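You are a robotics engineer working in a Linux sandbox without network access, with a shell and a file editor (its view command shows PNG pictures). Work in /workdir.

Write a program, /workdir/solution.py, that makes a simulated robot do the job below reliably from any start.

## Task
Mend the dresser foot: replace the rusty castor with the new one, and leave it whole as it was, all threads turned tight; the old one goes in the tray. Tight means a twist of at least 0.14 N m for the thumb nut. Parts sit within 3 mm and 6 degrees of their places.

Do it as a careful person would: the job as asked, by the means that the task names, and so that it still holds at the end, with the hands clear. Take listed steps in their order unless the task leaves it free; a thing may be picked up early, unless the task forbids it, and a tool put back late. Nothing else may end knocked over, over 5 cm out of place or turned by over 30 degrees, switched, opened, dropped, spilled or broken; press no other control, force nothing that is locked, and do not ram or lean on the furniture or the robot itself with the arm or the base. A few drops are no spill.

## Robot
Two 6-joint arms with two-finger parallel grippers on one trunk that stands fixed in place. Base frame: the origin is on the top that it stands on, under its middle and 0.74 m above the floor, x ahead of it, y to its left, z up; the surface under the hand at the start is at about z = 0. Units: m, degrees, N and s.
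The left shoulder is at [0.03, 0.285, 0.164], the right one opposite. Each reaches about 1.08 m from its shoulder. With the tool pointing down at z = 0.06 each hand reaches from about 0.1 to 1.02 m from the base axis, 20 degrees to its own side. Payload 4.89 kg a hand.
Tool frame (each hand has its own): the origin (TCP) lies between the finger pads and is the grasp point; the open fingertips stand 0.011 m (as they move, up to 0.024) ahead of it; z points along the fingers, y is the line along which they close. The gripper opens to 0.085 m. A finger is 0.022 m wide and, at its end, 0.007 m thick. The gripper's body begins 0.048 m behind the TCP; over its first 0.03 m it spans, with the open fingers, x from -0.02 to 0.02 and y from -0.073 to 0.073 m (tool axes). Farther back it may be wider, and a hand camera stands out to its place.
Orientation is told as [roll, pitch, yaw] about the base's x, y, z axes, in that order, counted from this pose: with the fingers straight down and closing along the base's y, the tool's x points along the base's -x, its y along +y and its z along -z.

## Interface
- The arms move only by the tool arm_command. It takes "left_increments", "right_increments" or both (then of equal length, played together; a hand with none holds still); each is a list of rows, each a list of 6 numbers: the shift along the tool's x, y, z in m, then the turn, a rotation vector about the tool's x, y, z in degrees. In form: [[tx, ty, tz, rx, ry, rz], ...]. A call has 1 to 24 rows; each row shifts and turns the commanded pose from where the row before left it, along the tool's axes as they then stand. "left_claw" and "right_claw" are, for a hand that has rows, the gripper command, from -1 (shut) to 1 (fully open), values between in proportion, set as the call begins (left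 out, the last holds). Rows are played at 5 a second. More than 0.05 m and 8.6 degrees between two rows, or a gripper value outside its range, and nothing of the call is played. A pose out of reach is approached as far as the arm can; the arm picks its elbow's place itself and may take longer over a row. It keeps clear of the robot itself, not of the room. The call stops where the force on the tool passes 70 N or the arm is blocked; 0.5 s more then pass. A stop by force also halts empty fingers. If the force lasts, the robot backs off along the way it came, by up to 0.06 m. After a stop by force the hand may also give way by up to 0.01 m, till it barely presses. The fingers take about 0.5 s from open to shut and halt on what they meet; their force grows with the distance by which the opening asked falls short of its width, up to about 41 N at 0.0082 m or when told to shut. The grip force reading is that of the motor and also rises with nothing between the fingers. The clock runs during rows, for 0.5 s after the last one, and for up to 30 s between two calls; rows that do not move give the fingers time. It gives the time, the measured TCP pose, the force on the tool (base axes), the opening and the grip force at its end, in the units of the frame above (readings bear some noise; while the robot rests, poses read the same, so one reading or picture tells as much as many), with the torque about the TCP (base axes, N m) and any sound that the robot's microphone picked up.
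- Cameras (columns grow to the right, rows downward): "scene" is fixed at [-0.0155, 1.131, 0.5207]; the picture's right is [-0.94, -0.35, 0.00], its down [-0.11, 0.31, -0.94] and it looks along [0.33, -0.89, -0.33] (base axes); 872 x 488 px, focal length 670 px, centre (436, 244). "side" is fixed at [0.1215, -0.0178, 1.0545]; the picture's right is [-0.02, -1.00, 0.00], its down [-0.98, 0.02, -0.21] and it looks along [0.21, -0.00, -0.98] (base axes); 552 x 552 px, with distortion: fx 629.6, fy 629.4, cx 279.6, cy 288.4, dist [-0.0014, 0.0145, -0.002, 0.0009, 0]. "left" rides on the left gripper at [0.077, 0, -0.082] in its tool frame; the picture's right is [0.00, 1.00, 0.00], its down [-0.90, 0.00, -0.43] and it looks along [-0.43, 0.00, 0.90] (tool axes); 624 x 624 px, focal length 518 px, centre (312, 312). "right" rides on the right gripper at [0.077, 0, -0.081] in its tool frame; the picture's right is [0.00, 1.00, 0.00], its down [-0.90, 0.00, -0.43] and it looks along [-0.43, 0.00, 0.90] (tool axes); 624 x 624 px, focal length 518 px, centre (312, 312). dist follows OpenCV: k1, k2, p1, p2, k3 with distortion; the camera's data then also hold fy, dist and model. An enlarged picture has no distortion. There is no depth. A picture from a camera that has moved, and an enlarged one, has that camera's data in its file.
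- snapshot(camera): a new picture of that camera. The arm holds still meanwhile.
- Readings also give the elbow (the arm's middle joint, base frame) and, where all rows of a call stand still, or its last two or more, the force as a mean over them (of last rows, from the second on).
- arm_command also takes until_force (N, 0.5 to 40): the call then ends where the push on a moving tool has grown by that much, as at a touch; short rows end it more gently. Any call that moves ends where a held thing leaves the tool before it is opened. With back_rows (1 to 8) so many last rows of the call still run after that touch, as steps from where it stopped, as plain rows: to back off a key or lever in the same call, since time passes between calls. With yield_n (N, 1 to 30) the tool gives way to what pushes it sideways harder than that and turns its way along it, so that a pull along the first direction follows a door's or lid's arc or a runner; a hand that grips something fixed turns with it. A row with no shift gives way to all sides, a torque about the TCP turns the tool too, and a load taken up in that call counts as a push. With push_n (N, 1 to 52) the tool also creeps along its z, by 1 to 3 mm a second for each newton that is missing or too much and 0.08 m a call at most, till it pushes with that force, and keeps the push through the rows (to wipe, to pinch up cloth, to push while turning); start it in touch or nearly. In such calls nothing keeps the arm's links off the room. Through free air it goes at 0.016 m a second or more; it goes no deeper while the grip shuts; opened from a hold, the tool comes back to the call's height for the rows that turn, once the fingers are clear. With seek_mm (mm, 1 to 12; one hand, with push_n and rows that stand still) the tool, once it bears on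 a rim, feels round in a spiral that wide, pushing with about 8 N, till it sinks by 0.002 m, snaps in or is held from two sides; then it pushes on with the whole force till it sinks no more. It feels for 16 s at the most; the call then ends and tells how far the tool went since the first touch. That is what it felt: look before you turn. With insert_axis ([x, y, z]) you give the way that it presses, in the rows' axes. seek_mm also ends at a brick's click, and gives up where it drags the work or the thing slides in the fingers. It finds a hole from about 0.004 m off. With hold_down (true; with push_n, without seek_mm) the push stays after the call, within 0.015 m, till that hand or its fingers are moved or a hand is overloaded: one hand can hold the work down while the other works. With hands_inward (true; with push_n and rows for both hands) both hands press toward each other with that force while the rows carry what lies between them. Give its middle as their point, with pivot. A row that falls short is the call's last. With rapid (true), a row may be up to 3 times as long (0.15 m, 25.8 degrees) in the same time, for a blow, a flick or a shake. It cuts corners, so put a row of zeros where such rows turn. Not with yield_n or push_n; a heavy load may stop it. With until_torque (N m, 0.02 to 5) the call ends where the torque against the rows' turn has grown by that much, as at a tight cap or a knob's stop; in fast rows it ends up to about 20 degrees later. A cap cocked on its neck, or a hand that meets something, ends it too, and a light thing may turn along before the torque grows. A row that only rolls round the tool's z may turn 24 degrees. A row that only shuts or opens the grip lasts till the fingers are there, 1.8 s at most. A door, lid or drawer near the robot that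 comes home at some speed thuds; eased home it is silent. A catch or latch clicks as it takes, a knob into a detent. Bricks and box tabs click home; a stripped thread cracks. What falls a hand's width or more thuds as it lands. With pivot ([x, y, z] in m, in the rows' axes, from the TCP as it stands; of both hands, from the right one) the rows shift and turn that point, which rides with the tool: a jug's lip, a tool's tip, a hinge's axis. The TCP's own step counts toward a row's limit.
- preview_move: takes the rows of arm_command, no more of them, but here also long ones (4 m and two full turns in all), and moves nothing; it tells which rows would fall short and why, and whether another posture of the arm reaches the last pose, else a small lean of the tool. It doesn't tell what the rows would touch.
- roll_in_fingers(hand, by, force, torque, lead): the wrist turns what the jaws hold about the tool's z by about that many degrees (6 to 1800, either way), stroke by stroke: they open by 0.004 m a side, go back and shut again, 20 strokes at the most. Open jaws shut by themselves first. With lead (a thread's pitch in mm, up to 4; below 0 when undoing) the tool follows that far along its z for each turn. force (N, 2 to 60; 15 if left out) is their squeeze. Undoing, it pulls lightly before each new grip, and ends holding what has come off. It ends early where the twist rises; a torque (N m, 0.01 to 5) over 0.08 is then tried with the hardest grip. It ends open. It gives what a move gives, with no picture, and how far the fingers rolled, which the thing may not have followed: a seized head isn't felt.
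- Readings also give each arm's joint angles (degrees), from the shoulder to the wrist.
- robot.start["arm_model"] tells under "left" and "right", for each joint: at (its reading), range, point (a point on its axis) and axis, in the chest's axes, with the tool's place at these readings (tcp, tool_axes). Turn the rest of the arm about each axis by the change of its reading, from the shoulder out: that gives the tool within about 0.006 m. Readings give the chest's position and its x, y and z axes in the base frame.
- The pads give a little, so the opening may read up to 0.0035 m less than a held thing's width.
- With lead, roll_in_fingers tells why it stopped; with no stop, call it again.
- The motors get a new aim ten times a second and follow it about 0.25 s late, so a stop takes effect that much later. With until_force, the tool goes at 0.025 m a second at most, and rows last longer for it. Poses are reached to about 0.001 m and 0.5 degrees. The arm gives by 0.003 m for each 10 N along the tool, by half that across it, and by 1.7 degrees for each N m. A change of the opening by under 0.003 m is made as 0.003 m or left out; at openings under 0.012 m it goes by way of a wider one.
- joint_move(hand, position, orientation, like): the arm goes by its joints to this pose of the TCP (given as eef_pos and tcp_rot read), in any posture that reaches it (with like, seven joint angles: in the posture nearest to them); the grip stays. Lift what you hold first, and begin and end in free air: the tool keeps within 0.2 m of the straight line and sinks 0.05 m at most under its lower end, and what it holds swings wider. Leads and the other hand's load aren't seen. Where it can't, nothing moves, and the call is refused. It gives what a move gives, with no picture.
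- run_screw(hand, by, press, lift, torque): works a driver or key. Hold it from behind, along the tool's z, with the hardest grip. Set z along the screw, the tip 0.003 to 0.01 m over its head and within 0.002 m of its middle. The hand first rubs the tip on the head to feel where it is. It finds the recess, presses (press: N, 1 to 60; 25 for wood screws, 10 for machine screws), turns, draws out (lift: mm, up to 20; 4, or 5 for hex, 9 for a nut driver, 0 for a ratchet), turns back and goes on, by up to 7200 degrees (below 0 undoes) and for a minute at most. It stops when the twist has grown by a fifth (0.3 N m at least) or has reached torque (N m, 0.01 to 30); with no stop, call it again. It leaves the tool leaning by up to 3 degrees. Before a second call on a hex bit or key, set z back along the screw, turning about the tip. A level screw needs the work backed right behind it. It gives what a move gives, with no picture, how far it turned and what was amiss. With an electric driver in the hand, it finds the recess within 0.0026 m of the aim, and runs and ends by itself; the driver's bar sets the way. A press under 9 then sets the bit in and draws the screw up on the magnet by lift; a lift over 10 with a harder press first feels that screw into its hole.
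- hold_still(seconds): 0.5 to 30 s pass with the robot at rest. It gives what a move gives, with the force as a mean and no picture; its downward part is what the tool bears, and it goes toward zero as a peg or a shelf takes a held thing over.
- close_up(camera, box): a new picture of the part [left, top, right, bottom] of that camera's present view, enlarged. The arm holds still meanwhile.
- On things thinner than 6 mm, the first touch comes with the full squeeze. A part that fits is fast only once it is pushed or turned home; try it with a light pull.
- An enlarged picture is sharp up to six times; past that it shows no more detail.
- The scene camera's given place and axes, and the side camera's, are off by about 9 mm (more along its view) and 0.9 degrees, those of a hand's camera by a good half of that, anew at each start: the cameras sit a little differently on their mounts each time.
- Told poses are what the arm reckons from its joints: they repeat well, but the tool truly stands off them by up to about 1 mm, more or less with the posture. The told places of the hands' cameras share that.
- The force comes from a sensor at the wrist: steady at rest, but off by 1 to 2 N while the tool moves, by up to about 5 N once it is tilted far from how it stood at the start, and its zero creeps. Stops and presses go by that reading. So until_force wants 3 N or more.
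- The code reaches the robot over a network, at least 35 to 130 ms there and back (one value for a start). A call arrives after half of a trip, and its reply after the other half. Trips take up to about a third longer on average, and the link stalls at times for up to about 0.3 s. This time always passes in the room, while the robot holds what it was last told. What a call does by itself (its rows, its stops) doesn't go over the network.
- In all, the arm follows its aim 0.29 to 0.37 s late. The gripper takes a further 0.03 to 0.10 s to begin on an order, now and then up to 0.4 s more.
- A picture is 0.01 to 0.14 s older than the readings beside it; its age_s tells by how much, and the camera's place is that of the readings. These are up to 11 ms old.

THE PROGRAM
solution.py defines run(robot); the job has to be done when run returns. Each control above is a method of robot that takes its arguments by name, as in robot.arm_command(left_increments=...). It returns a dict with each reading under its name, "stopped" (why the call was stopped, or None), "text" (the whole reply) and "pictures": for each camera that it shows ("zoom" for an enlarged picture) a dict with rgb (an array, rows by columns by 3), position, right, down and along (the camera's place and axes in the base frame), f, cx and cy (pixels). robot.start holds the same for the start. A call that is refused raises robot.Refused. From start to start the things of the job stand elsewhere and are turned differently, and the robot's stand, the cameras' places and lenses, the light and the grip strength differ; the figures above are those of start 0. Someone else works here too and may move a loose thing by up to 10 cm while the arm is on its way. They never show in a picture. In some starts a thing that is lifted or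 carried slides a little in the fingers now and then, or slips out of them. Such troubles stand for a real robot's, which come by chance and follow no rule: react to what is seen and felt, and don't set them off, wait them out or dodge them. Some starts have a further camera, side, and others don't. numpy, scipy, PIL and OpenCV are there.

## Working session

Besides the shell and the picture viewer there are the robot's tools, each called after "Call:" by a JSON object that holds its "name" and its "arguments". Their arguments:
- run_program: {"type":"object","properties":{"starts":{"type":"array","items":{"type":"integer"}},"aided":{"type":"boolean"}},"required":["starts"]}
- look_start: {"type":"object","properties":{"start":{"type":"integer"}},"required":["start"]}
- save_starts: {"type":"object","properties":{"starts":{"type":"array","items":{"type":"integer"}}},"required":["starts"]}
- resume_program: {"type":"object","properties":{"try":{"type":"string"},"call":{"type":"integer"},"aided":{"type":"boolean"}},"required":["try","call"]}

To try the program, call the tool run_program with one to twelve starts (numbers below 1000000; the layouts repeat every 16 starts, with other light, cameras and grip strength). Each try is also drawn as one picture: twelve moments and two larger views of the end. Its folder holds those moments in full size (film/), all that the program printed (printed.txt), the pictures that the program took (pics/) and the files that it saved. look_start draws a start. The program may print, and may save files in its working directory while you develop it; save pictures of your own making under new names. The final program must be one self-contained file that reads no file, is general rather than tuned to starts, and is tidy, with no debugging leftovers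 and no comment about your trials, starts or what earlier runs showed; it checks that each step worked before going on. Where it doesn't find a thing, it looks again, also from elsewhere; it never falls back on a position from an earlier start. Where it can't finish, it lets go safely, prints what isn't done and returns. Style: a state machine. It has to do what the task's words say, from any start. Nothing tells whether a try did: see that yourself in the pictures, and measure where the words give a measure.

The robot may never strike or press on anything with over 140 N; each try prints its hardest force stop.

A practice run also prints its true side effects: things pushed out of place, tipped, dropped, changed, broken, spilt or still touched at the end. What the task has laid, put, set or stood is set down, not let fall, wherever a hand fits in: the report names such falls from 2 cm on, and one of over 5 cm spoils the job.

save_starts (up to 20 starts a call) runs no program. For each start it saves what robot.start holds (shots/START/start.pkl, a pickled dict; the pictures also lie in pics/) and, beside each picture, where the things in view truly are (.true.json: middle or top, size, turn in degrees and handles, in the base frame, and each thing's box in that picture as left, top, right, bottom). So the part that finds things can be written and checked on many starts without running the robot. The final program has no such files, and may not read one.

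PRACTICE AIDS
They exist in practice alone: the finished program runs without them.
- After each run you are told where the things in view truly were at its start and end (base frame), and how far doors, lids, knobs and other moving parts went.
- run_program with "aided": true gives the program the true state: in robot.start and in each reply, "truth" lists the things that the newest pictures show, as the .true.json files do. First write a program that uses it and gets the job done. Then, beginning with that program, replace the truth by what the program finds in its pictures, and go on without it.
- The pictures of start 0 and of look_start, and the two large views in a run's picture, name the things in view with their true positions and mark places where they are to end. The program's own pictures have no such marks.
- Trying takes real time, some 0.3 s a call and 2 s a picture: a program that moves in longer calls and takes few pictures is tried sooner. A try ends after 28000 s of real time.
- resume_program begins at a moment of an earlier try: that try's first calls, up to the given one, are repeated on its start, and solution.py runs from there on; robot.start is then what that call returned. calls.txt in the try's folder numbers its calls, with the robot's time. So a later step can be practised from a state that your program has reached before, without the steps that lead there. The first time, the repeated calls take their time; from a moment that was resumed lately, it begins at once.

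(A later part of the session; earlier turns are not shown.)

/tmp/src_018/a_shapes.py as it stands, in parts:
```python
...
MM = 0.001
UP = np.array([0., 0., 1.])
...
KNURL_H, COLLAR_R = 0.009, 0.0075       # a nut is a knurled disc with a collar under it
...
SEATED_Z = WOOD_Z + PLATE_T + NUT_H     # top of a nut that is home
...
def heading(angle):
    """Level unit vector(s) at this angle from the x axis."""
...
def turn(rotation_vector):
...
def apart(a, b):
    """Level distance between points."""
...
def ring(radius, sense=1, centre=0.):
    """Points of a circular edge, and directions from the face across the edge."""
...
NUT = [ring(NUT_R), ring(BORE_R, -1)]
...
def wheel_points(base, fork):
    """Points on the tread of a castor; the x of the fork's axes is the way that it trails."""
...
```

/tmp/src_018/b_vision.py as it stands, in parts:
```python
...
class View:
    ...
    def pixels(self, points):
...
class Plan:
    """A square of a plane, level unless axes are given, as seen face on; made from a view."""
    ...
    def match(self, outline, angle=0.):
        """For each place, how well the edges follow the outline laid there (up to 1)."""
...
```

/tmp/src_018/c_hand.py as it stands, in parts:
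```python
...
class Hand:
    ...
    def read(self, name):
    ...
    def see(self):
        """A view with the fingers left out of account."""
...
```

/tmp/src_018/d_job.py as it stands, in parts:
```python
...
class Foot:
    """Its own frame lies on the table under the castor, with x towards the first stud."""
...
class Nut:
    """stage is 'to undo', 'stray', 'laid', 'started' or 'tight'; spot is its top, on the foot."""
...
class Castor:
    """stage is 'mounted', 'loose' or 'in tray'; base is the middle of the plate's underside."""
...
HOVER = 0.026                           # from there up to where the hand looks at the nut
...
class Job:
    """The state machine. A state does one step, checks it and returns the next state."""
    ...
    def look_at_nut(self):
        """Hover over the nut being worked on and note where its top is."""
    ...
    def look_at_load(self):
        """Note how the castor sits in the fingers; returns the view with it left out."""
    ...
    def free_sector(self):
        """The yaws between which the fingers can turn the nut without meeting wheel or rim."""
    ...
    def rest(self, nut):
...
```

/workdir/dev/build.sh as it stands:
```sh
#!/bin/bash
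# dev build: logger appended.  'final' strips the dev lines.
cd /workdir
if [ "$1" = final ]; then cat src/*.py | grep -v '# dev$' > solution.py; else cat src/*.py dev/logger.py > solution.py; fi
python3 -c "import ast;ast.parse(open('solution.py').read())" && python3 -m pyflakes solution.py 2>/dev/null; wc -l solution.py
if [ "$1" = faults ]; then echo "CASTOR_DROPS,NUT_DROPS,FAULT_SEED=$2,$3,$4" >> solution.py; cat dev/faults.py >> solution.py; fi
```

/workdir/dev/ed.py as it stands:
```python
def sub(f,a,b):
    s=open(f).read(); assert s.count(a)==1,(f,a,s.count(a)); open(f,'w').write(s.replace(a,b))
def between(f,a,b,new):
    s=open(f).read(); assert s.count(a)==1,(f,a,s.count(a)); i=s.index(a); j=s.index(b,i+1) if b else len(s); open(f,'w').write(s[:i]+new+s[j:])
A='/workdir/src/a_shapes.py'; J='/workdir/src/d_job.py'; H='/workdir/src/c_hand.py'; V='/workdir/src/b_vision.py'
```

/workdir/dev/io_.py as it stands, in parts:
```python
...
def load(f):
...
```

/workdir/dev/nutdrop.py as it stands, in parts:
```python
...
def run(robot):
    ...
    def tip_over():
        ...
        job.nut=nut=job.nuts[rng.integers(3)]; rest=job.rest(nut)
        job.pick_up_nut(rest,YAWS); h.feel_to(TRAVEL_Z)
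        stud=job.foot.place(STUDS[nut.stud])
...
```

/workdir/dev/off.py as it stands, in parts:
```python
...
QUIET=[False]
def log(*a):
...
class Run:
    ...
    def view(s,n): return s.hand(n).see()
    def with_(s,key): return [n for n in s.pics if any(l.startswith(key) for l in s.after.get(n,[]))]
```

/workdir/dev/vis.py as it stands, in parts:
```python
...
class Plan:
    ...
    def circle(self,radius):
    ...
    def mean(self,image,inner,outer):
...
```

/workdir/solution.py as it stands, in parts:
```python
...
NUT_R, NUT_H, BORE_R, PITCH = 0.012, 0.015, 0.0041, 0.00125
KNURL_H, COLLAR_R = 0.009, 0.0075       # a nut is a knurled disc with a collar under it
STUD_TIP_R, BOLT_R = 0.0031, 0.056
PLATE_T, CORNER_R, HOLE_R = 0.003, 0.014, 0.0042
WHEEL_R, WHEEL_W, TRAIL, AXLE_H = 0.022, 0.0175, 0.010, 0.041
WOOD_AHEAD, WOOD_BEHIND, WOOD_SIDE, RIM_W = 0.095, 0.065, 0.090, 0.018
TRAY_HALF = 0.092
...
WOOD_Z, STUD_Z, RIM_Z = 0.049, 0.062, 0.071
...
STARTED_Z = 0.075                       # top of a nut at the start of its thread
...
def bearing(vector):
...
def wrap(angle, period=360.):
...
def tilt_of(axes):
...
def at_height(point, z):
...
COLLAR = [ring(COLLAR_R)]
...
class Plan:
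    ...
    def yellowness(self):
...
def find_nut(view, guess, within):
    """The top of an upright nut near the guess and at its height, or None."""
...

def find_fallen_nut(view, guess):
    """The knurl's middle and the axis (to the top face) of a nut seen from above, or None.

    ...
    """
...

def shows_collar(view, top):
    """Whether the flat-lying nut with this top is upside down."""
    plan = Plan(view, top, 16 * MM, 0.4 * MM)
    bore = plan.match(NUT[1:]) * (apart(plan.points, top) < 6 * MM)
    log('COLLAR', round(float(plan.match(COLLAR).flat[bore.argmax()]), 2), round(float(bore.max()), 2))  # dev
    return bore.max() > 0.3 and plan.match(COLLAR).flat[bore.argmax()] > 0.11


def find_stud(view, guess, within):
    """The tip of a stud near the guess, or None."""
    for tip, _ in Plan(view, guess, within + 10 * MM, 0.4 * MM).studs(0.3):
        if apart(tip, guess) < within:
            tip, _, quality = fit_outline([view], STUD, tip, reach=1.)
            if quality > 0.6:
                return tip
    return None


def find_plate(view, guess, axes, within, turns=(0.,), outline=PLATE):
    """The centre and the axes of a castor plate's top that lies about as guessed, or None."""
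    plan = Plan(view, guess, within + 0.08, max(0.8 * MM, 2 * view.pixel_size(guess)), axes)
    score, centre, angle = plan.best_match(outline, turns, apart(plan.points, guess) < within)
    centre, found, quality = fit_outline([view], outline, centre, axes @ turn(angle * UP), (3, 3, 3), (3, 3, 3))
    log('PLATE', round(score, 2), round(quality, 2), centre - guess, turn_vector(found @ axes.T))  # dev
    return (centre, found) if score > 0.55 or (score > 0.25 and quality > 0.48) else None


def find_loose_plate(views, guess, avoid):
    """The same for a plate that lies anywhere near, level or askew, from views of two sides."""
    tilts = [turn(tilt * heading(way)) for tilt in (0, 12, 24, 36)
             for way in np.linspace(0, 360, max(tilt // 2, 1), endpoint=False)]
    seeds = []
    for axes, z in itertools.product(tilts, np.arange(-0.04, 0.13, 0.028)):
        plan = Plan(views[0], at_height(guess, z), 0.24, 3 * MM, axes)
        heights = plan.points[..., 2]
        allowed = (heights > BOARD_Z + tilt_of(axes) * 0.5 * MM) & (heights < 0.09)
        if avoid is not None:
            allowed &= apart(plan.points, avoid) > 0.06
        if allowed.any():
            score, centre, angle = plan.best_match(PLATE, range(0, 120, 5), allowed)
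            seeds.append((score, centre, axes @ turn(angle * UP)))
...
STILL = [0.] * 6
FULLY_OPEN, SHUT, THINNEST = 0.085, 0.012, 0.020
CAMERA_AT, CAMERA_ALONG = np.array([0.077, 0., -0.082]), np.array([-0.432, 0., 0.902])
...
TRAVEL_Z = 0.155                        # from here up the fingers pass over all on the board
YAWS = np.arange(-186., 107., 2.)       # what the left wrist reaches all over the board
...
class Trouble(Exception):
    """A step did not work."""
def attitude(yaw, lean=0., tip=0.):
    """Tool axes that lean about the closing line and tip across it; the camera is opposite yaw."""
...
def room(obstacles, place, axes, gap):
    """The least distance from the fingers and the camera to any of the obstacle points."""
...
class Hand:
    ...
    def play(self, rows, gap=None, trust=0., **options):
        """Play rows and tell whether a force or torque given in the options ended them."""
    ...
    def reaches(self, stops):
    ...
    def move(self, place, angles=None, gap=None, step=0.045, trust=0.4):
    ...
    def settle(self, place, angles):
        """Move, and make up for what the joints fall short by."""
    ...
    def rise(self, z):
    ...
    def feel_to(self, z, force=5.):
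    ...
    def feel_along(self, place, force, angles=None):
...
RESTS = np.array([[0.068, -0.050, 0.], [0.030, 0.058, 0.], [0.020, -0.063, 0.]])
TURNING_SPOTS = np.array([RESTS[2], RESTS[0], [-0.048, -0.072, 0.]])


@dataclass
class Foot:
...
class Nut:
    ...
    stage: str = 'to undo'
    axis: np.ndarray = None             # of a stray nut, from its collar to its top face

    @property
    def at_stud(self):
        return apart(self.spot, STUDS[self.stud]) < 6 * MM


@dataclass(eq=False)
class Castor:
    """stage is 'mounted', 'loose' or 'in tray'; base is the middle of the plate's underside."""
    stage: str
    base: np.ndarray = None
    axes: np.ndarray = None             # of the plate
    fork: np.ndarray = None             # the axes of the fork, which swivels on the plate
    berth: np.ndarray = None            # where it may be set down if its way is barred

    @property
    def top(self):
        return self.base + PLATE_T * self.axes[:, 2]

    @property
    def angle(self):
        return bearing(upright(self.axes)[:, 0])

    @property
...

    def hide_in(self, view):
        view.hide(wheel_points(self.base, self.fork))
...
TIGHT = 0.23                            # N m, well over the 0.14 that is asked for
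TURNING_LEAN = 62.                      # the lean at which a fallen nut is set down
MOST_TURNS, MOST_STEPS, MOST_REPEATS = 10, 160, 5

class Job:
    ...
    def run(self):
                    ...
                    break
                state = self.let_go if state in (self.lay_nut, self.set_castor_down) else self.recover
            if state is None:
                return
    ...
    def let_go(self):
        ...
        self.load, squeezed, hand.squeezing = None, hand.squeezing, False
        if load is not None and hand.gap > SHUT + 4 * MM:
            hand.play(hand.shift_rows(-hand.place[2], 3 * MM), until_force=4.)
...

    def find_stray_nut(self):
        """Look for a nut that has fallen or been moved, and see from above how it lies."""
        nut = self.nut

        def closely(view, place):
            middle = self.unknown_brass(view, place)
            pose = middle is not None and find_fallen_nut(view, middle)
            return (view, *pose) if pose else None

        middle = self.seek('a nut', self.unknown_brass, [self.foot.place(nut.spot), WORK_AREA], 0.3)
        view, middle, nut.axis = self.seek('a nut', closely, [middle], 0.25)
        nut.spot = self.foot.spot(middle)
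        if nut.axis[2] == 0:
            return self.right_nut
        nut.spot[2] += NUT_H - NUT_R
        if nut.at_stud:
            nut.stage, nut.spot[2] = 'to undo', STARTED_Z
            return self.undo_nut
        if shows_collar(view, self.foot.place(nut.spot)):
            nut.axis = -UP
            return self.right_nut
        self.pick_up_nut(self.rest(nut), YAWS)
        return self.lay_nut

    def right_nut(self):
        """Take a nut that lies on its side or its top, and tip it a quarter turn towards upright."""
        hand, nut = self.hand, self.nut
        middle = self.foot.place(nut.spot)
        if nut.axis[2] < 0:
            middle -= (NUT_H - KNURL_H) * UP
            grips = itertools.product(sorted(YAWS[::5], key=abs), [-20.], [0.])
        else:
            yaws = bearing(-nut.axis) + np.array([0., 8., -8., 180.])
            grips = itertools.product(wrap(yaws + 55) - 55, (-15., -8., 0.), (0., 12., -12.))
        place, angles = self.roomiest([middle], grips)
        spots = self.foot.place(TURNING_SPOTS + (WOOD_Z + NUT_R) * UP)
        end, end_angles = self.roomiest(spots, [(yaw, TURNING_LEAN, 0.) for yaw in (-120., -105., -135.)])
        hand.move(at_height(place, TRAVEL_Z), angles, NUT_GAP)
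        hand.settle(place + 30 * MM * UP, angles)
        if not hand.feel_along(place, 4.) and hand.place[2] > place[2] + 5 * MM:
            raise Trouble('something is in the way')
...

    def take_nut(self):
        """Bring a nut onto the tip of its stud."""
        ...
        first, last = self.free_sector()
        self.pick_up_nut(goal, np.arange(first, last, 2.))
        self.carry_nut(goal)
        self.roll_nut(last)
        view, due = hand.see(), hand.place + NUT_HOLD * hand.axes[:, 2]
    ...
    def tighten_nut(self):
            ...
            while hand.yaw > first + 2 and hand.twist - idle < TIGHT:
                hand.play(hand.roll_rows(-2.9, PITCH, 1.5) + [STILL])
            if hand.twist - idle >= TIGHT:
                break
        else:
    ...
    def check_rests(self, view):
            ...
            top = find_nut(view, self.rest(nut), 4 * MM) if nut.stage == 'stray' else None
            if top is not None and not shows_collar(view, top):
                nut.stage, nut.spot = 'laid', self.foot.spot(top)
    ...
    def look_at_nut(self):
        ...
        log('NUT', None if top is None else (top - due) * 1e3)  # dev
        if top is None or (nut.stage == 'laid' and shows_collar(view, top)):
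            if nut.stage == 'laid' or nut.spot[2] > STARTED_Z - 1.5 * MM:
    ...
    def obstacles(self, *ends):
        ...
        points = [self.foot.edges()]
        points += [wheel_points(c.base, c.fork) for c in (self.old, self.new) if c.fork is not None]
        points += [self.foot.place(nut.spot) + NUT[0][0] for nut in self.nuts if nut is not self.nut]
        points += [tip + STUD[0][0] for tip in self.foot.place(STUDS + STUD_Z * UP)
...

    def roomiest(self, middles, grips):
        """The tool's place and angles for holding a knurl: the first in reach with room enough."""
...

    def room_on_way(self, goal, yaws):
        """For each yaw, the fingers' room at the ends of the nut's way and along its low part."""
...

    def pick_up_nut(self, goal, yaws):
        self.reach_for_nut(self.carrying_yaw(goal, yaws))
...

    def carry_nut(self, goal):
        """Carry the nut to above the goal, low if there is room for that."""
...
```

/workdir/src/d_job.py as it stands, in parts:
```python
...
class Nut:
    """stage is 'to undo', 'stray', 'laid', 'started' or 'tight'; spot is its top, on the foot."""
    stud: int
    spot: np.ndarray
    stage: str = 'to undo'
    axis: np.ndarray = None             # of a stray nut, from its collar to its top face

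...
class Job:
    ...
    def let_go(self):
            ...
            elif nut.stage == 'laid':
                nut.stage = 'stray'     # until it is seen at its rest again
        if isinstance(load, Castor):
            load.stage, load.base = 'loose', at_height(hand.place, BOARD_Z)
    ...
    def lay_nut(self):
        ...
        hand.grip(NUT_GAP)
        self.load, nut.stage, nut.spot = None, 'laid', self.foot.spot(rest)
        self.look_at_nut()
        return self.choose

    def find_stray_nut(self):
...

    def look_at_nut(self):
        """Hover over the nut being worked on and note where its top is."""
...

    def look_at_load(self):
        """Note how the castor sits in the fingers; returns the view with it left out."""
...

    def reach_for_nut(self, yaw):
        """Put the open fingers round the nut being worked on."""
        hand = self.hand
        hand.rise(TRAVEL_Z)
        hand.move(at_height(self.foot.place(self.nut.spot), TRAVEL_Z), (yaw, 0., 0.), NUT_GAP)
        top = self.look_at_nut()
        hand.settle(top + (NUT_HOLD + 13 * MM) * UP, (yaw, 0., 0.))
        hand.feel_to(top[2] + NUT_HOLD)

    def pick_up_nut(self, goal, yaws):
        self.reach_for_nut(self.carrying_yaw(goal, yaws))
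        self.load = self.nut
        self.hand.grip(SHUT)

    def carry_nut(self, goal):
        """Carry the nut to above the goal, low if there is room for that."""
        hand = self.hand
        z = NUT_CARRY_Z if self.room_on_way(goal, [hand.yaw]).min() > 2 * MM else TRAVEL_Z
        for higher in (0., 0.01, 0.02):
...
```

View /tmp/m1.png

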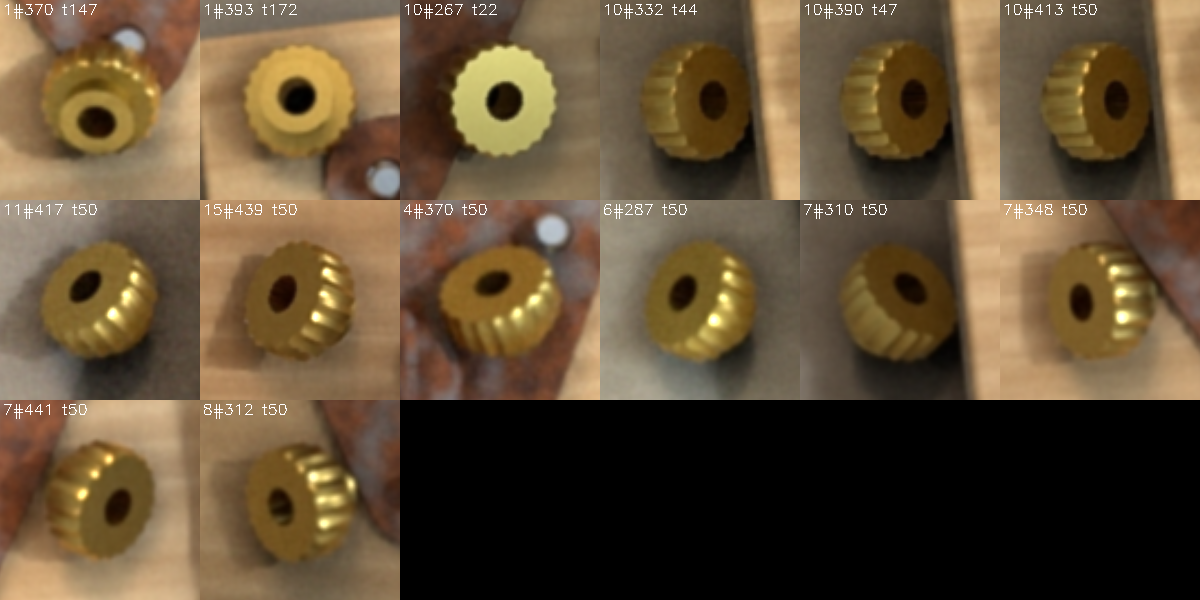

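```bash
cd /workdir && cat > /tmp/t1.py <<'E'
exec(open('/workdir/dev/off.py').read())
import pickle,time
QUIET[0]=True
cases=pickle.load(open('/tmp/cases.pkl','rb')); runs={}
def face(view,middle,tilt,way):
    axes=turn(tilt*heading(way+90)); top=middle+KNURL_H/2*axes[:,2]
    plan=Plan(view,top,16*MM,0.4*MM,axes)
    return ((plan.match(NUT[:1])+plan.match(NUT[1:]))/2*(apart(plan.points,top)<2.5*MM)).max()
for r,n,m,t in sorted(cases,key=lambda c:c[3][3]):
    if t[3]==90: continue
    R=runs.setdefault(r,None) or Run(r); runs[r]=R
    v=R.view(n); t0=time.time()
    s0=face(v,m,0,0); s=[(face(v,m,50,w),w) for w in range(0,360,10)]; b=max(s)
    print(r[9:],n,'t',t[3],'yaw',t[2],'flat %.2f'%s0,'tilt %.2f'%b[0],b[1],'opp %.2f'%s[(b[1]//10+18)%36][0],'%.2fs'%(time.time()-t0))
E
python3 /tmp/t1.py | awk '{printf "%s%s", $0, (NR%2?" | ":"\n")}'; python3 - <<'E'
exec(open('/workdir/dev/off.py').read())
R=Run('019_start20')
ims=[]
for n in sorted(R.pics)[1:4]:
    v=R.view(n)
    l=[l for l in open(R.dir+'/log.txt') if l.startswith('FOOT')][0]
    x=np.array(re.findall(r'-?\d+\.\d*',l),float); base=x[:3]; ang=x[3]
    fork=turn((ang+180)*UP)
    im=v.picture['rgb'].copy()
    s=3
    im=cv2.resize(im,None,fx=s,fy=s,interpolation=cv2.INTER_CUBIC)
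    pts=[wheel_points(base,fork), base+ring(0.019)[0]+[0,0,0.012], base+np.array([[x,y,z] for x in np.linspace(-0.008,0.018,8) for y in (-0.0125,0.0125) for z in (0.02,0.049)])@fork.T]
    for p,c in zip(pts,[(255,0,0),(0,255,0),(0,255,255)]):
        for q in v.pixels(p): cv2.circle(im,tuple(((q+0.5)*s).astype(int)),2,c,-1)
    c=(v.pixels(base+0.02*UP)*s).astype(int)
    im=np.pad(im,((250,250),(250,250),(0,0)))[c[1]:c[1]+500,c[0]:c[0]+500]
    ims.append(im)
cv2.imwrite('/tmp/m2.png',np.hstack(ims)[...,::-1])
E
```

```text
1 331 t 0 yaw -69.0 flat 0.75 tilt 0.47 30 opp 0.43 0.13s | 1 437 t 0 yaw 54.0 flat 0.76 tilt 0.45 60 opp 0.38 0.11s
1 502 t 0 yaw 142.0 flat 0.76 tilt 0.46 230 opp 0.41 0.11s | 1 546 t 0 yaw -38.0 flat 0.77 tilt 0.48 60 opp 0.44 0.09s
10 308 t 0 yaw 135.0 flat 0.78 tilt 0.45 180 opp 0.43 0.11s | 11 293 t 0 yaw -173.0 flat 0.75 tilt 0.44 50 opp 0.37 0.10s
11 336 t 0 yaw 95.0 flat 0.83 tilt 0.47 40 opp 0.43 0.11s | 11 377 t 0 yaw -43.0 flat 0.72 tilt 0.47 50 opp 0.41 0.11s
11 460 t 0 yaw -177.0 flat 0.78 tilt 0.47 70 opp 0.38 0.11s | 12 268 t 0 yaw 175.0 flat 0.78 tilt 0.53 30 opp 0.39 0.11s
13 310 t 0 yaw -97.0 flat 0.75 tilt 0.43 310 opp 0.41 0.11s | 13 375 t 0 yaw 121.0 flat 0.79 tilt 0.47 190 opp 0.40 0.12s
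13 442 t 0 yaw 38.0 flat 0.77 tilt 0.44 320 opp 0.42 0.08s | 13 507 t 0 yaw -143.0 flat 0.74 tilt 0.44 200 opp 0.40 0.10s
13 570 t 0 yaw -53.0 flat 0.76 tilt 0.45 190 opp 0.42 0.12s | 15 290 t 0 yaw -38.0 flat 0.77 tilt 0.44 310 opp 0.40 0.10s
15 334 t 0 yaw -83.0 flat 0.76 tilt 0.45 350 opp 0.40 0.12s | 15 415 t 0 yaw 57.0 flat 0.76 tilt 0.45 200 opp 0.43 0.12s
15 481 t 0 yaw 95.0 flat 0.75 tilt 0.45 30 opp 0.37 0.10s | 2 289 t 0 yaw 41.0 flat 0.76 tilt 0.45 230 opp 0.40 0.10s
4 329 t 0 yaw 121.0 flat 0.82 tilt 0.49 130 opp 0.45 0.12s | 6 243 t 0 yaw -88.0 flat 0.76 tilt 0.46 220 opp 0.43 0.10s
6 311 t 0 yaw 98.0 flat 0.75 tilt 0.47 160 opp 0.43 0.11s | 6 354 t 0 yaw -177.0 flat 0.87 tilt 0.49 180 opp 0.42 0.11s
6 423 t 0 yaw 11.0 flat 0.75 tilt 0.47 150 opp 0.44 0.12s | 6 511 t 0 yaw -173.0 flat 0.75 tilt 0.47 160 opp 0.40 0.07s
7 269 t 0 yaw 130.0 flat 0.87 tilt 0.49 70 opp 0.44 0.11s | 7 398 t 0 yaw -140.0 flat 0.76 tilt 0.47 80 opp 0.39 0.12s
7 510 t 0 yaw 7.0 flat 0.77 tilt 0.46 140 opp 0.37 0.10s | 7 574 t 0 yaw -22.0 flat 0.75 tilt 0.45 50 opp 0.38 0.11s
7 614 t 0 yaw -164.0 flat 0.88 tilt 0.50 50 opp 0.45 0.08s | 8 269 t 0 yaw 26.0 flat 0.79 tilt 0.46 60 opp 0.38 0.11s
8 382 t 0 yaw 82.0 flat 0.74 tilt 0.48 40 opp 0.36 0.10s | 8 423 t 0 yaw 156.0 flat 0.76 tilt 0.46 330 opp 0.41 0.11s
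10 267 t 22 yaw 137.0 flat 0.79 tilt 0.50 70 opp 0.36 0.10s | 10 332 t 44 yaw 164.0 flat 0.47 tilt 0.76 90 opp 0.18 0.10s
10 390 t 47 yaw 165.0 flat 0.44 tilt 0.80 90 opp 0.22 0.09s | 10 413 t 50 yaw 166.0 flat 0.41 tilt 0.79 90 opp 0.22 0.10s
11 417 t 50 yaw 120.0 flat 0.28 tilt 0.65 230 opp 0.34 0.08s | 15 439 t 50 yaw -80.0 flat 0.29 tilt 0.60 250 opp 0.31 0.12s
4 370 t 50 yaw -125.0 flat 0.28 tilt 0.68 200 opp 0.30 0.10s | 6 287 t 50 yaw -84.0 flat 0.32 tilt 0.70 240 opp 0.40 0.10s
7 310 t 50 yaw 169.0 flat 0.38 tilt 0.74 140 opp 0.29 0.07s | 7 348 t 50 yaw -9.0 flat 0.36 tilt 0.63 280 opp 0.37 0.07s
7 441 t 50 yaw 101.0 flat 0.30 tilt 0.75 70 opp 0.23 0.09s | 8 312 t 50 yaw -150.0 flat 0.24 tilt 0.56 290 opp 0.27 0.11s
1 370 t 147 yaw -75.0 flat 0.30 tilt 0.56 20 opp 0.21 0.10s | 1 393 t 172 yaw 8.0 flat 0.75 tilt 0.54 210 opp 0.39 0.11s
1 266 t 180 yaw -152.0 flat 0.79 tilt 0.46 320 opp 0.43 0.07s | 13 265 t 180 yaw -131.0 flat 0.77 tilt 0.50 230 opp 0.46 0.08s
15 506 t 180 yaw -144.0 flat 0.75 tilt 0.49 60 opp 0.44 0.12s | 4 263 t 180 yaw 156.0 flat 0.73 tilt 0.48 40 opp 0.39 0.13s
6 463 t 180 yaw -175.0 flat 0.75 tilt 0.49 230 opp 0.46 0.10s | 7 464 t 180 yaw 13.0 flat 0.79 tilt 0.49 110 opp 0.46 0.11s
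8 335 t 180 yaw 139.0 flat 0.81 tilt 0.50 230 opp 0.42 0.09s | 
```

View /tmp/m2.png

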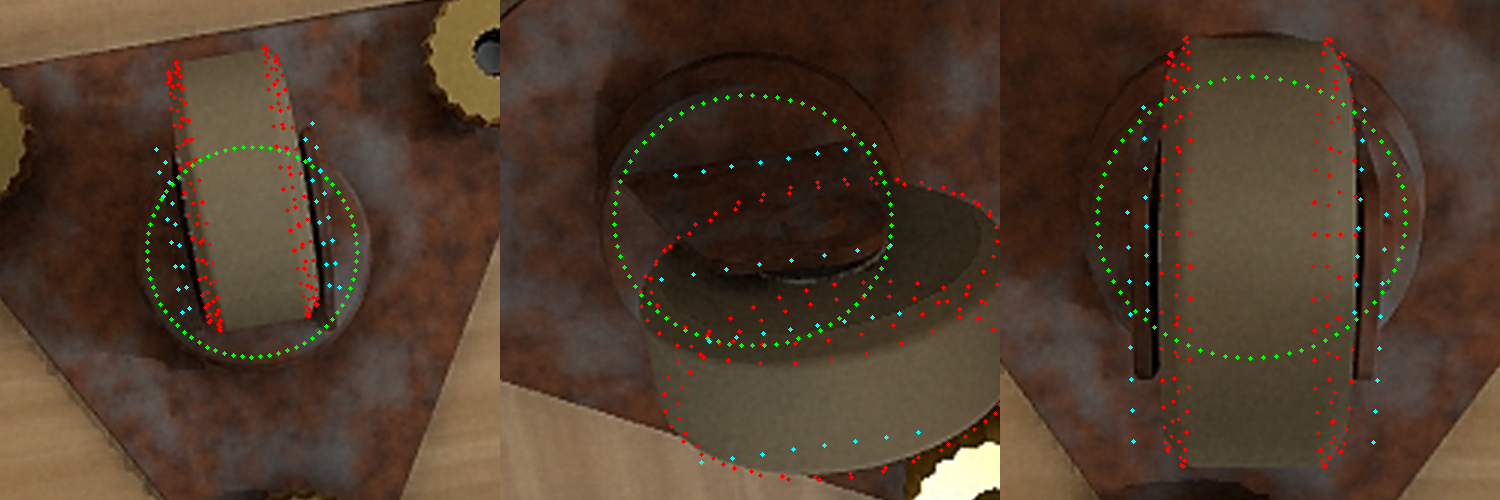

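```bash
cd /workdir && cat > /tmp/e1.py <<'E'
exec(open('/workdir/dev/ed.py').read())
sub(A,"""KNURL_H, COLLAR_R = 0.009, 0.0075       # a nut is a knurled disc with a collar under it
""","""KNURL_H, COLLAR_R = 0.009, 0.0075       # a nut is a knurled disc with a collar under it
SLANT = 50.                             # the tilt of a nut that rests on knurl and collar
""")
sub(A,"""WOOD_AHEAD, WOOD_BEHIND""" + """, WOOD_SIDE, RIM_W =""","""HEAD_R, HEAD_H, FORK_W = 0.021, 0.010, 0.025
WOOD_AHEAD, WOOD_BEHIND, WOOD_SIDE, RIM_W =""")
between(V,"def find_fallen_nut(","def find_stud(",'''def shows_collar(view, top):
    """Whether the flat-lying nut with this top is upside down."""
    plan = Plan(view, top, 16 * MM, 0.4 * MM)
    bore = plan.match(NUT[1:]) * (apart(plan.points, top) < 6 * MM)
    log('COLLAR', round(float(plan.match(COLLAR).flat[bore.argmax()]), 2), round(float(bore.max()), 2))  # dev
    return bore.max() > 0.3 and plan.match(COLLAR).flat[bore.argmax()] > 0.11


def nut_axis(view, top):
    """The axis (collar to top face) of a nut that lies flat or aslant near this top."""
    def score(axes):
        face = top + KNURL_H / 2 * at_height(axes[:, 2], 0.)
        plan = Plan(view, face, 18 * MM, 0.4 * MM, axes)
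        return (plan.match(NUT) * (apart(plan.points, face) < 4.5 * MM)).max()

    axes = max([np.eye(3), *turn(SLANT * heading(np.arange(0, 360, 10.)))], key=score)
    log('AXIS', round(float(score(np.eye(3))), 2), round(float(max(map(score, turn(SLANT * heading(np.arange(0, 360, 10.)))))), 2))  # dev
    return -UP if tilt_of(axes) == 0 and shows_collar(view, top) else axes[:, 2]


def find_fallen_nut(view, guess):
    """The knurl's middle and the axis of a nut, from its silhouette as seen from above, or None."""
    plan = Plan(view, guess, 35 * MM, 0.5 * MM)
    yellow = plan.yellowness()
    votes = np.clip((yellow - np.percentile(yellow, 96) + 0.17) / 0.08, -1, 1)
    offsets = (plan.points - guess)[40:-40, 40:-40]
    shapes = [(None, (apart(offsets, 0.) > BORE_R) & (apart(offsets, 0.) < NUT_R))]
    for axis in heading(np.arange(0, 360, 5.)):
        depth, aside = KNURL_H / 2 - offsets @ axis, abs(offsets @ np.cross(UP, axis))
        radius = np.where(depth < KNURL_H, NUT_R, COLLAR_R)
        shapes.append((axis, (depth > 0) & (depth < NUT_H) & (aside < radius)))
    near, poses = apart(plan.points, guess) < 10 * MM, []
    for axis, shape in shapes:
        score = cv2.filter2D(votes, -1, shape.astype(np.float32)) * near
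        cell = np.unravel_index(score.argmax(), score.shape)
        poses.append((score[cell], score[cell] / shape.sum(), plan.points[cell], axis))
    _, share, middle, axis = max(poses, key=lambda pose: pose[0])
    if axis is None:
        axis = nut_axis(view, middle + (NUT_H - NUT_R) * UP)
    log('FALLEN', round(share, 2), middle, axis.round(2), round(poses[0][0]), round(max(p[0] for p in poses[1:])))  # dev
    return (middle, axis) if share > 0.4 else None


''')
sub(H,"0.085, 0.012, 0.020","0.085, 0.012, 0.0135")
sub(J,"""    axis: np.ndarray = None             # of a stray nut, from its collar to its top face

    @property
    def at_stud(self):
        return apart(self.spot, STUDS[self.stud]) < 6 * MM
""","""    axis: np.ndarray = None             # of a stray nut, from its collar to its top face
    tries: int = 0                      # to get hold of it since it strayed

    @property
    def at_stud(self):
        return apart(self.spot, STUDS[self.stud]) < 6 * MM

    def grips(self):
        \"\"\"Ways to take it where it lies, best first: those that tip it up, then plain ones.

        Each is the tool's angles, the nut's offset along the pads, and the lean to set it down at.
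        \"\"\"
        tilt = np.degrees(np.arccos(self.axis[2]))
        leans = (0., -10., -20.) if tilt < TURNING_LEAN else (-20., -10., 0.)
        if abs(self.axis[2]) == 1:
            ways = [(sorted(YAWS[::5], key=abs), leans, tilt)]
        else:
            yaws = bearing(-self.axis) + np.add.outer([0., 180., 90., -90.], [0., 8., -8.])
            yaws = wrap(yaws - YAWS.mean()) + YAWS.mean()
            ways = [(yaws[0], leans, tilt), (yaws.ravel(), [0.], 0.)]
        return [((yaw, lean, tip), offset * MM, min(lean + swing, TURNING_LEAN))
                for yaws, leans, swing in ways for offset, tip, lean, yaw
                in itertools.product((0, 4, -4, 7, -7), (0., 12., -12.), leans, yaws)]
""")
sub(J,"""TURNING_SPOTS = np.array([RESTS[2], RESTS[0], [-0.048, -0.072, 0.]])
""","""TURNING_SPOTS = np.array([RESTS[2], RESTS[0], [-0.048, -0.072, 0.]])
TURNING_YAWS = sorted(np.arange(-180., 106., 15.), key=lambda yaw: abs(yaw + 119))
TURNING_LEAN = 62.                      # the most that the hand leans to tip a fallen nut up
""")
sub(J,"""TURNING_LEAN = 62.                      # the lean at which a fallen nut is set down
""","")
sub(J,"""    def hide_in(self, view):""","""    def body(self):
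        \"\"\"Points on its wheel, its swivel head and the tops of its fork.\"\"\"
        head = ring(HEAD_R)[0] + HEAD_H * UP
        tops = [[TRAIL, side * FORK_W / 2, AXLE_H + 8 * MM] for side in (-1, 1)]
        return np.vstack([wheel_points(self.base, self.fork), self.base + [*head, *tops] @ self.fork.T])

    def hide_in(self, view):""")
sub(J,"""        points += [wheel_points(c.base, c.fork) for c in (self.old, self.new) if c.fork is not None]
""","""        points += [castor.body() for castor in (self.old, self.new) if castor.fork is not None]
""")
sub(J,"""                state = self.let_go if state in (self.lay_nut, self.set_castor_down) else self.recover
""","""                recovering = state in (self.lay_nut, self.fetch_nut, self.set_castor_down)
                state = self.let_go if recovering else self.recover
""")
sub(J,"hand.gap > SHUT + 4 * MM","hand.gap > THINNEST")
between(J,"    def find_stray_nut(","    def take_nut(",'''    def find_stray_nut(self):
        """Look for a nut that has fallen or been moved, and see from above how it lies."""
        nut = self.nut

        def closely(view, place):
            middle = self.unknown_brass(view, place)
            return None if middle is None else find_fallen_nut(view, middle)

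        middle = self.seek('a nut', self.unknown_brass, [self.foot.place(nut.spot), WORK_AREA], 0.3)
        middle, nut.axis = self.seek('a nut', closely, [middle], 0.25)
        nut.spot = self.foot.spot(middle)
        if nut.at_stud and abs(nut.axis[2]) == 1:
            nut.stage, nut.spot[2] = 'to undo', STARTED_Z
            return self.undo_nut
        return self.fetch_nut

    def fetch_nut(self):
        """Bring a stray nut to its rest; one that is not upright goes into the open, tipped up."""
        hand, nut = self.hand, self.nut
        middle = self.foot.place(nut.spot) - (NUT_H - KNURL_H) * (nut.axis[2] < 0) * UP
        nut.tries += 1
        place, (angles, offset, lean) = self.roomiest([middle], nut.grips(), nut.tries * 3 * MM)
        spots = RESTS[[nut.stud]] if nut.axis[2] == 1 else TURNING_SPOTS
        endings = [((yaw, lean, 0.), offset) for yaw in TURNING_YAWS[:3 if lean > 0 else None]]
        end, (end_angles, _) = self.roomiest(self.foot.place(spots + (WOOD_Z + NUT_R) * UP), endings, 2 * MM)
        hand.move(at_height(place, TRAVEL_Z), angles, NUT_GAP)
        hand.settle(at_height(place, TRAVEL_Z), angles)
        if not hand.feel_along(place, 4.) and hand.place[2] > place[2] + 5 * MM:
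            raise Trouble('something is in the way')
        hand.grip(SHUT)
        self.load = nut
        hand.feel_to(TRAVEL_Z)
        hand.move(at_height(end, TRAVEL_Z), (end_angles[0], 0., 0.))
        hand.settle(at_height(end, TRAVEL_Z), end_angles)
        hand.touch_down(end[2], 8 * MM, 8 * MM)
        hand.grip(NUT_GAP)
        self.load, nut.spot, nut.tries = None, self.foot.spot(end), 0
        hand.rise(TRAVEL_Z)
        hand.move(hand.aim, (hand.yaw, 0., 0.))
        return self.choose

''')
between(J,"    def roomiest(","    def room_on_way(",'''    def roomiest(self, middles, grips, enough):
        """The tool's place and grip for holding a knurl: the first in reach with room enough."""
        obstacles, options = self.obstacles(self.foot.place(self.nut.spot)), []
        for grip, middle in itertools.product(grips, middles):
            axes = attitude(*grip[0])
            place = middle - axes @ [grip[1], 0., NUT_HOLD + KNURL_H / 2]
            rooms = [room(obstacles, place + above * UP, axes, NUT_GAP) for above in (0., 0.015, 0.03)]
            options.append((min(*rooms, enough), place, grip))
        for _, place, grip in sorted(options, key=lambda option: -option[0])[:40]:
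            over, angles = at_height(place, TRAVEL_Z), grip[0]
            if self.hand.reaches([(over, (angles[0], 0., 0.)), (over, angles), (place - 8 * MM * UP, angles)]):
                log('ROOMIEST', place, np.array(angles), round(_ * 1e3, 1), round(grip[1] * 1e3), grip[2:])  # dev
                return place, grip
        raise Trouble('a nut is out of reach')

''')
sub(J,"if top is not None and not shows_collar(view, top):","if top is not None and nut_axis(view, top)[2] == 1:")
sub(J,"(nut.stage == 'laid' and shows_collar(view, top))","(nut.stage == 'laid' and nut_axis(view, top)[2] < 1)")
sub(J,"""        self.pick_up_nut(goal, np.arange(first, last, 2.))
        self.carry_nut(goal)
""","""        self.reach_for_nut(self.carrying_yaw(goal, np.arange(first, last, 2.)))
        self.load = self.nut
        hand.grip(SHUT)
        self.carry_nut(goal)
""")
between(J,"    def pick_up_nut(","    def carry_nut(","")
sub(J,"""                hand.play(hand.roll_rows(-2.9, PITCH, 1.5) + [STILL])
""","""                hand.play(hand.roll_rows(-2.9, PITCH, 1.5) + [STILL])
            nut.spot[2] += PITCH * (hand.yaw - last) / 360
""")
E
python3 /tmp/e1.py && dev/build.sh && python3 dev/undef.py solution.py; cat > /tmp/t2.py <<'E'
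exec(open('/workdir/dev/off.py').read())
import pickle,time
LOGS=[]
def log(*a): LOGS.append(a)
cases=pickle.load(open('/tmp/cases.pkl','rb')); runs={}; out=[]
for r,n,m,t in sorted(cases,key=lambda c:c[3][3]):
    R=runs.setdefault(r,None) or Run(r); runs[r]=R
    p=find_fallen_nut(R.view(n),m)
    out.append((t[3],None if p is None else round(np.degrees(np.arccos(p[1][2])))))
print(Counter(out))
# laid nuts in hover views and in overviews
res=[]
for d in sorted(glob.glob('/workdir/runs/019_*'))+sorted(glob.glob('/workdir/runs/018_*')):
    R=Run(os.path.basename(d))
    for n in R.with_('COLLAR'):
        if n not in R.truth or any(l.startswith('FALLEN') for l in R.after[n]): continue
        v=R.view(n); hover=any(l.startswith('NUT') for l in R.after[n])
        for t in R.truth[n]:
            if t[0]!='nut' or not 0.056<t[1][2]<0.0605 : continue
            if hover and apart(np.array(t[1]),R.state[n][0])>0.01: continue
            if not hover and t[1][2]>0.058 and not t[3]: continue
            top=find_nut(v,at_height(t[1],0.064),6*MM)
            if top is None: continue
            LOGS.clear(); a=nut_axis(v,top); s=[l for l in LOGS if l[0]=='AXIS'][0]
            res.append((hover,t[3],round(np.degrees(np.arccos(a[2]))),s[1],s[2]))
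print(Counter(r[:3] for r in res))
for h in (True,False):
    x=np.array([r[3:] for r in res if r[0]==h and r[1]==0]); print(h,x[:,0].min(),x[:,1].max(),np.sort(x[:,0]-x[:,1])[:5])
print([r for r in res if r[1]])
E
python3 /tmp/t2.py
```

```text
1472 solution.py
unused spokes wheel_points
unused marks score
unused tops misses
unused side see
undefined self top
unused view nuts_home
unused offset fetch_nut
unused hand put_in_tray
unused ends obstacles
unused obstacles roomiest
unused yaws room_on_way
unused tops room_on_way
unused globals {'HOLE_R'}
unused methods ['__getattr__']
Counter({(0, 0): 34, (90, 90): 27, (50, 50): 9, (180, 180): 7, (22, 0): 1, (44, 50): 1, (47, 50): 1, (147, 180): 1, (172, 180): 1})
Counter({(False, 0, 0): 186, (True, 0, 0): 177, (False, 180, 180): 10, (True, 0, 50): 4, (False, 50, 50): 2, (False, 22, 50): 1})
True 0.61 0.71 [-0.02 -0.01 -0.01  0.    0.  ]
False 0.55 0.72 [0.01 0.03 0.04 0.04 0.04]
[(False, 180, 180, 0.62, 0.6), (False, 22, 50, 0.64, 0.8), (False, 50, 50, 0.56, 0.69), (False, 50, 50, 0.6, 0.67), (False, 180, 180, 0.69, 0.6), (False, 180, 180, 0.62, 0.6), (False, 180, 180, 0.64, 0.6), (False, 180, 180, 0.66, 0.62), (False, 180, 180, 0.62, 0.61), (False, 180, 180, 0.65, 0.61), (False, 180, 180, 0.63, 0.62), (False, 180, 180, 0.64, 0.62), (False, 180, 180, 0.83, 0.74)]
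```

```bash
cd /workdir && cat > /tmp/e2.py <<'E'
exec(open('/workdir/dev/ed.py').read())
sub(V,"apart(plan.points, face) < 4.5 * MM","apart(plan.points, face) < 2.5 * MM")
sub(V,"Plan(view, face, 18 * MM","Plan(view, face, 16 * MM")
sub(V,'''"""The axis (collar to top face) of a nut that lies flat or aslant near this top."""''','''"""The axis (collar to top face) of a nut that lies flat or aslant, as seen from above."""''')
sub(J,"""        self.load, nut.stage, nut.spot = None, 'laid', self.foot.spot(rest)
        self.look_at_nut()
        return self.choose
""","""        self.load, nut.stage, nut.spot = None, 'stray', self.foot.spot(rest)
        return self.choose
""")
sub(J,'''    """stage is 'to undo', 'stray', 'laid', 'started' or 'tight'; spot is its top, on the foot."""
''','''    """stage is 'to undo', 'stray', 'laid', 'started' or 'tight'; spot is its top, on the foot.

    A loose nut counts as stray until it has been seen upright at its rest.
    """
''')
sub(J,"""                nut.stage = 'stray'     # until it is seen at its rest again
""","""                nut.stage = 'stray'
""")
sub(J,"""            return self.undo_nut
        return self.fetch_nut
""","""            return self.undo_nut
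        if apart(middle, self.rest(nut)) < 4 * MM and nut.axis[2] == 1:
            nut.stage, nut.spot[2] = 'laid', WOOD_Z + NUT_H
            return self.choose
        return self.fetch_nut
""")
between(J,"    def look_at_nut(","    def look_at_load(","")
between(J,"    def reach_for_nut(","    def carry_nut(",'''    def reach_for_nut(self, yaw):
        """Look at the nut being worked on from close by, and put the open fingers round it."""
        hand, nut = self.hand, self.nut
        due = self.foot.place(nut.spot)
        hand.rise(TRAVEL_Z)
        hand.move(at_height(due, TRAVEL_Z), (yaw, 0., 0.), NUT_GAP)
        hand.move(due + (NUT_HOLD + HOVER) * UP)
        top = find_nut(hand.see(), due, 8 * MM)
        log('NUT', None if top is None else (top - due) * 1e3)  # dev
        if top is None:
            if nut.spot[2] > STARTED_Z - 1.5 * MM:
                nut.stage = 'stray'
            raise Trouble('a nut is not where it was')
        nut.spot = self.foot.spot(top)
        hand.settle(top + (NUT_HOLD + 13 * MM) * UP, (yaw, 0., 0.))
        hand.feel_to(top[2] + NUT_HOLD)

''')
E
python3 /tmp/e2.py && dev/build.sh; python3 /tmp/t2.py; cat > /tmp/t3.py <<'E'
exec(open('/workdir/dev/off.py').read())
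QUIET[0]=True
class H0: pass
for trail in (180,150,210,120,90):
  for ang in (0,):
    res=[]
    for old in (0,1):
        j=Job.__new__(Job); j.foot=Foot(np.array([.35,0,WOOD_Z]),ang); j.nuts=[Nut(k, at_height(STUDS[k], SEATED_Z)) for k in (1,0,2)]
        j.old=Castor('mounted',j.foot.centre,turn(ang*UP),turn((ang+trail)*UP)); j.new=Castor('loose')
        if old: j.old.body=lambda: wheel_points(j.old.base,j.old.fork)
        r=[]
        for n in j.nuts:
            j.nut=n
            try: r.append(tuple(map(int,j.free_sector())))
            except Trouble: r.append(None)
        res.append(r)
    print(trail,res)
E
python3 /tmp/t3.py
```

```text
1470 solution.py
Counter({(0, 0): 34, (90, 90): 27, (50, 50): 9, (180, 180): 7, (22, 0): 1, (44, 50): 1, (47, 50): 1, (147, 50): 1, (172, 180): 1})
Counter({(False, 0, 0): 186, (True, 0, 0): 177, (False, 180, 180): 10, (True, 0, 50): 4, (False, 50, 50): 2, (False, 22, 50): 1})
True 0.61 0.71 [-0.02 -0.01 -0.01  0.    0.  ]
False 0.55 0.7 [0.01 0.03 0.04 0.04 0.04]
[(False, 180, 180, 0.62, 0.6), (False, 22, 50, 0.64, 0.8), (False, 50, 50, 0.56, 0.68), (False, 50, 50, 0.6, 0.6), (False, 180, 180, 0.69, 0.6), (False, 180, 180, 0.62, 0.6), (False, 180, 180, 0.64, 0.59), (False, 180, 180, 0.66, 0.6), (False, 180, 180, 0.62, 0.6), (False, 180, 180, 0.65, 0.57), (False, 180, 180, 0.63, 0.61), (False, 180, 180, 0.64, 0.59), (False, 180, 180, 0.83, 0.61)]
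180 [[(-120, -30), (-45, 45), (-150, -60)], [(-120, -30), (-45, 45), (-150, -60)]]
150 [[(-119, -29), (-48, 42), (14, 104)], [(-121, -31), (-48, 42), (14, 104)]]
210 [[(-111, -21), (-42, 48), (-151, -61)], [(-111, -21), (-42, 48), (-149, -59)]]
120 [[(-96, -24), (-45, 45), (8, 98)], [(-96, -24), (-45, 45), (8, 98)]]
90 [[(-91, -1), (-51, 39), (7, 97)], [(-89, 1), (-51, 39), (7, 97)]]
```

```bash
cd /workdir && cat > /tmp/e3.py <<'E'
exec(open('/workdir/dev/ed.py').read())
sub(V,"apart(plan.points, face) < 2.5 * MM","apart(plan.points, face) < 4.5 * MM")
sub(V,"Plan(view, face, 16 * MM","Plan(view, face, 18 * MM")
sub('/workdir/dev/nutdrop.py',"job.pick_up_nut(rest,YAWS); h.feel_to(TRAVEL_Z)","job.reach_for_nut(job.carrying_yaw(rest,YAWS)); job.load=nut; h.grip(SHUT); h.feel_to(TRAVEL_Z)")
E
python3 /tmp/e3.py; dev/build.sh; echo "SEED,N_DROPS=1,5" >> solution.py; cat dev/nutdrop.py >> solution.py
cat > /tmp/s20.py <<'E'
import sys,re,ast,glob,numpy as np
run=sys.argv[1]
for s in sys.argv[2:]:
    print('==',s,end=' '); out=[]; foot=None; truth=None
    for l in open(f'/workdir/runs/{run}_start{s}/log.txt'):
        l=l.rstrip()
        if l.startswith('#'): n=int(l[1:].split()[0]); last=l
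        elif 'TRUTH' in l: truth=ast.literal_eval(l.split('TRUTH')[1].strip())
        elif l.startswith('FOOT'):
            v=np.array(re.findall(r'-?\d+\.\d*',l),float); foot=v[:2],np.radians(v[3])
        elif l.startswith('INJECT'): out.append(f'\n@{n}')
        elif l.startswith('END'): out.append('\nEND '+str([(round(t[1][2]*1e3),t[3]) for t in truth if t[0]=='nut']))
        elif l.startswith('FALLEN'):
            v=np.array(re.findall(r'-?\d+\.?\d*',l),float); m=v[1:4]; d=m[:2]-foot[0]; c,s_=np.cos(foot[1]),np.sin(foot[1])
            t=min((t for t in truth if t[0]=='nut'),key=lambda t:np.hypot(t[1][0]-m[0],t[1][1]-m[1])); k=0
            a='%d'%round(np.degrees(np.arccos(v[6])))+('' if abs(v[6])==1 else '/%d'%np.degrees(np.arctan2(v[5],v[4])-foot[1]))
            out.append(f'|#{n} ({1e3*(c*d[0]+s_*d[1]):.0f},{1e3*(-s_*d[0]+c*d[1]):.0f}) {a}'+(f' TRUE{t[3]}' if abs(t[3]-int(a.split("/")[0]))>8 else ''))
        elif l.startswith('ROOMIEST'):
            v=np.array(re.findall(r'-?\d+\.?\d*',l),float)
            if k%2==0: out.append(f'r{v[6]:g}[{v[4]:.0f},{v[5]:.0f},o{v[7]:.0f}>{v[8]:.0f}]')
            k+=1
        elif l.startswith('TROUBLE'): out.append('!'+' '.join(l.split()[-3:]))
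    print(' '.join(out)[:1100])
E
```

```text
1470 solution.py
```

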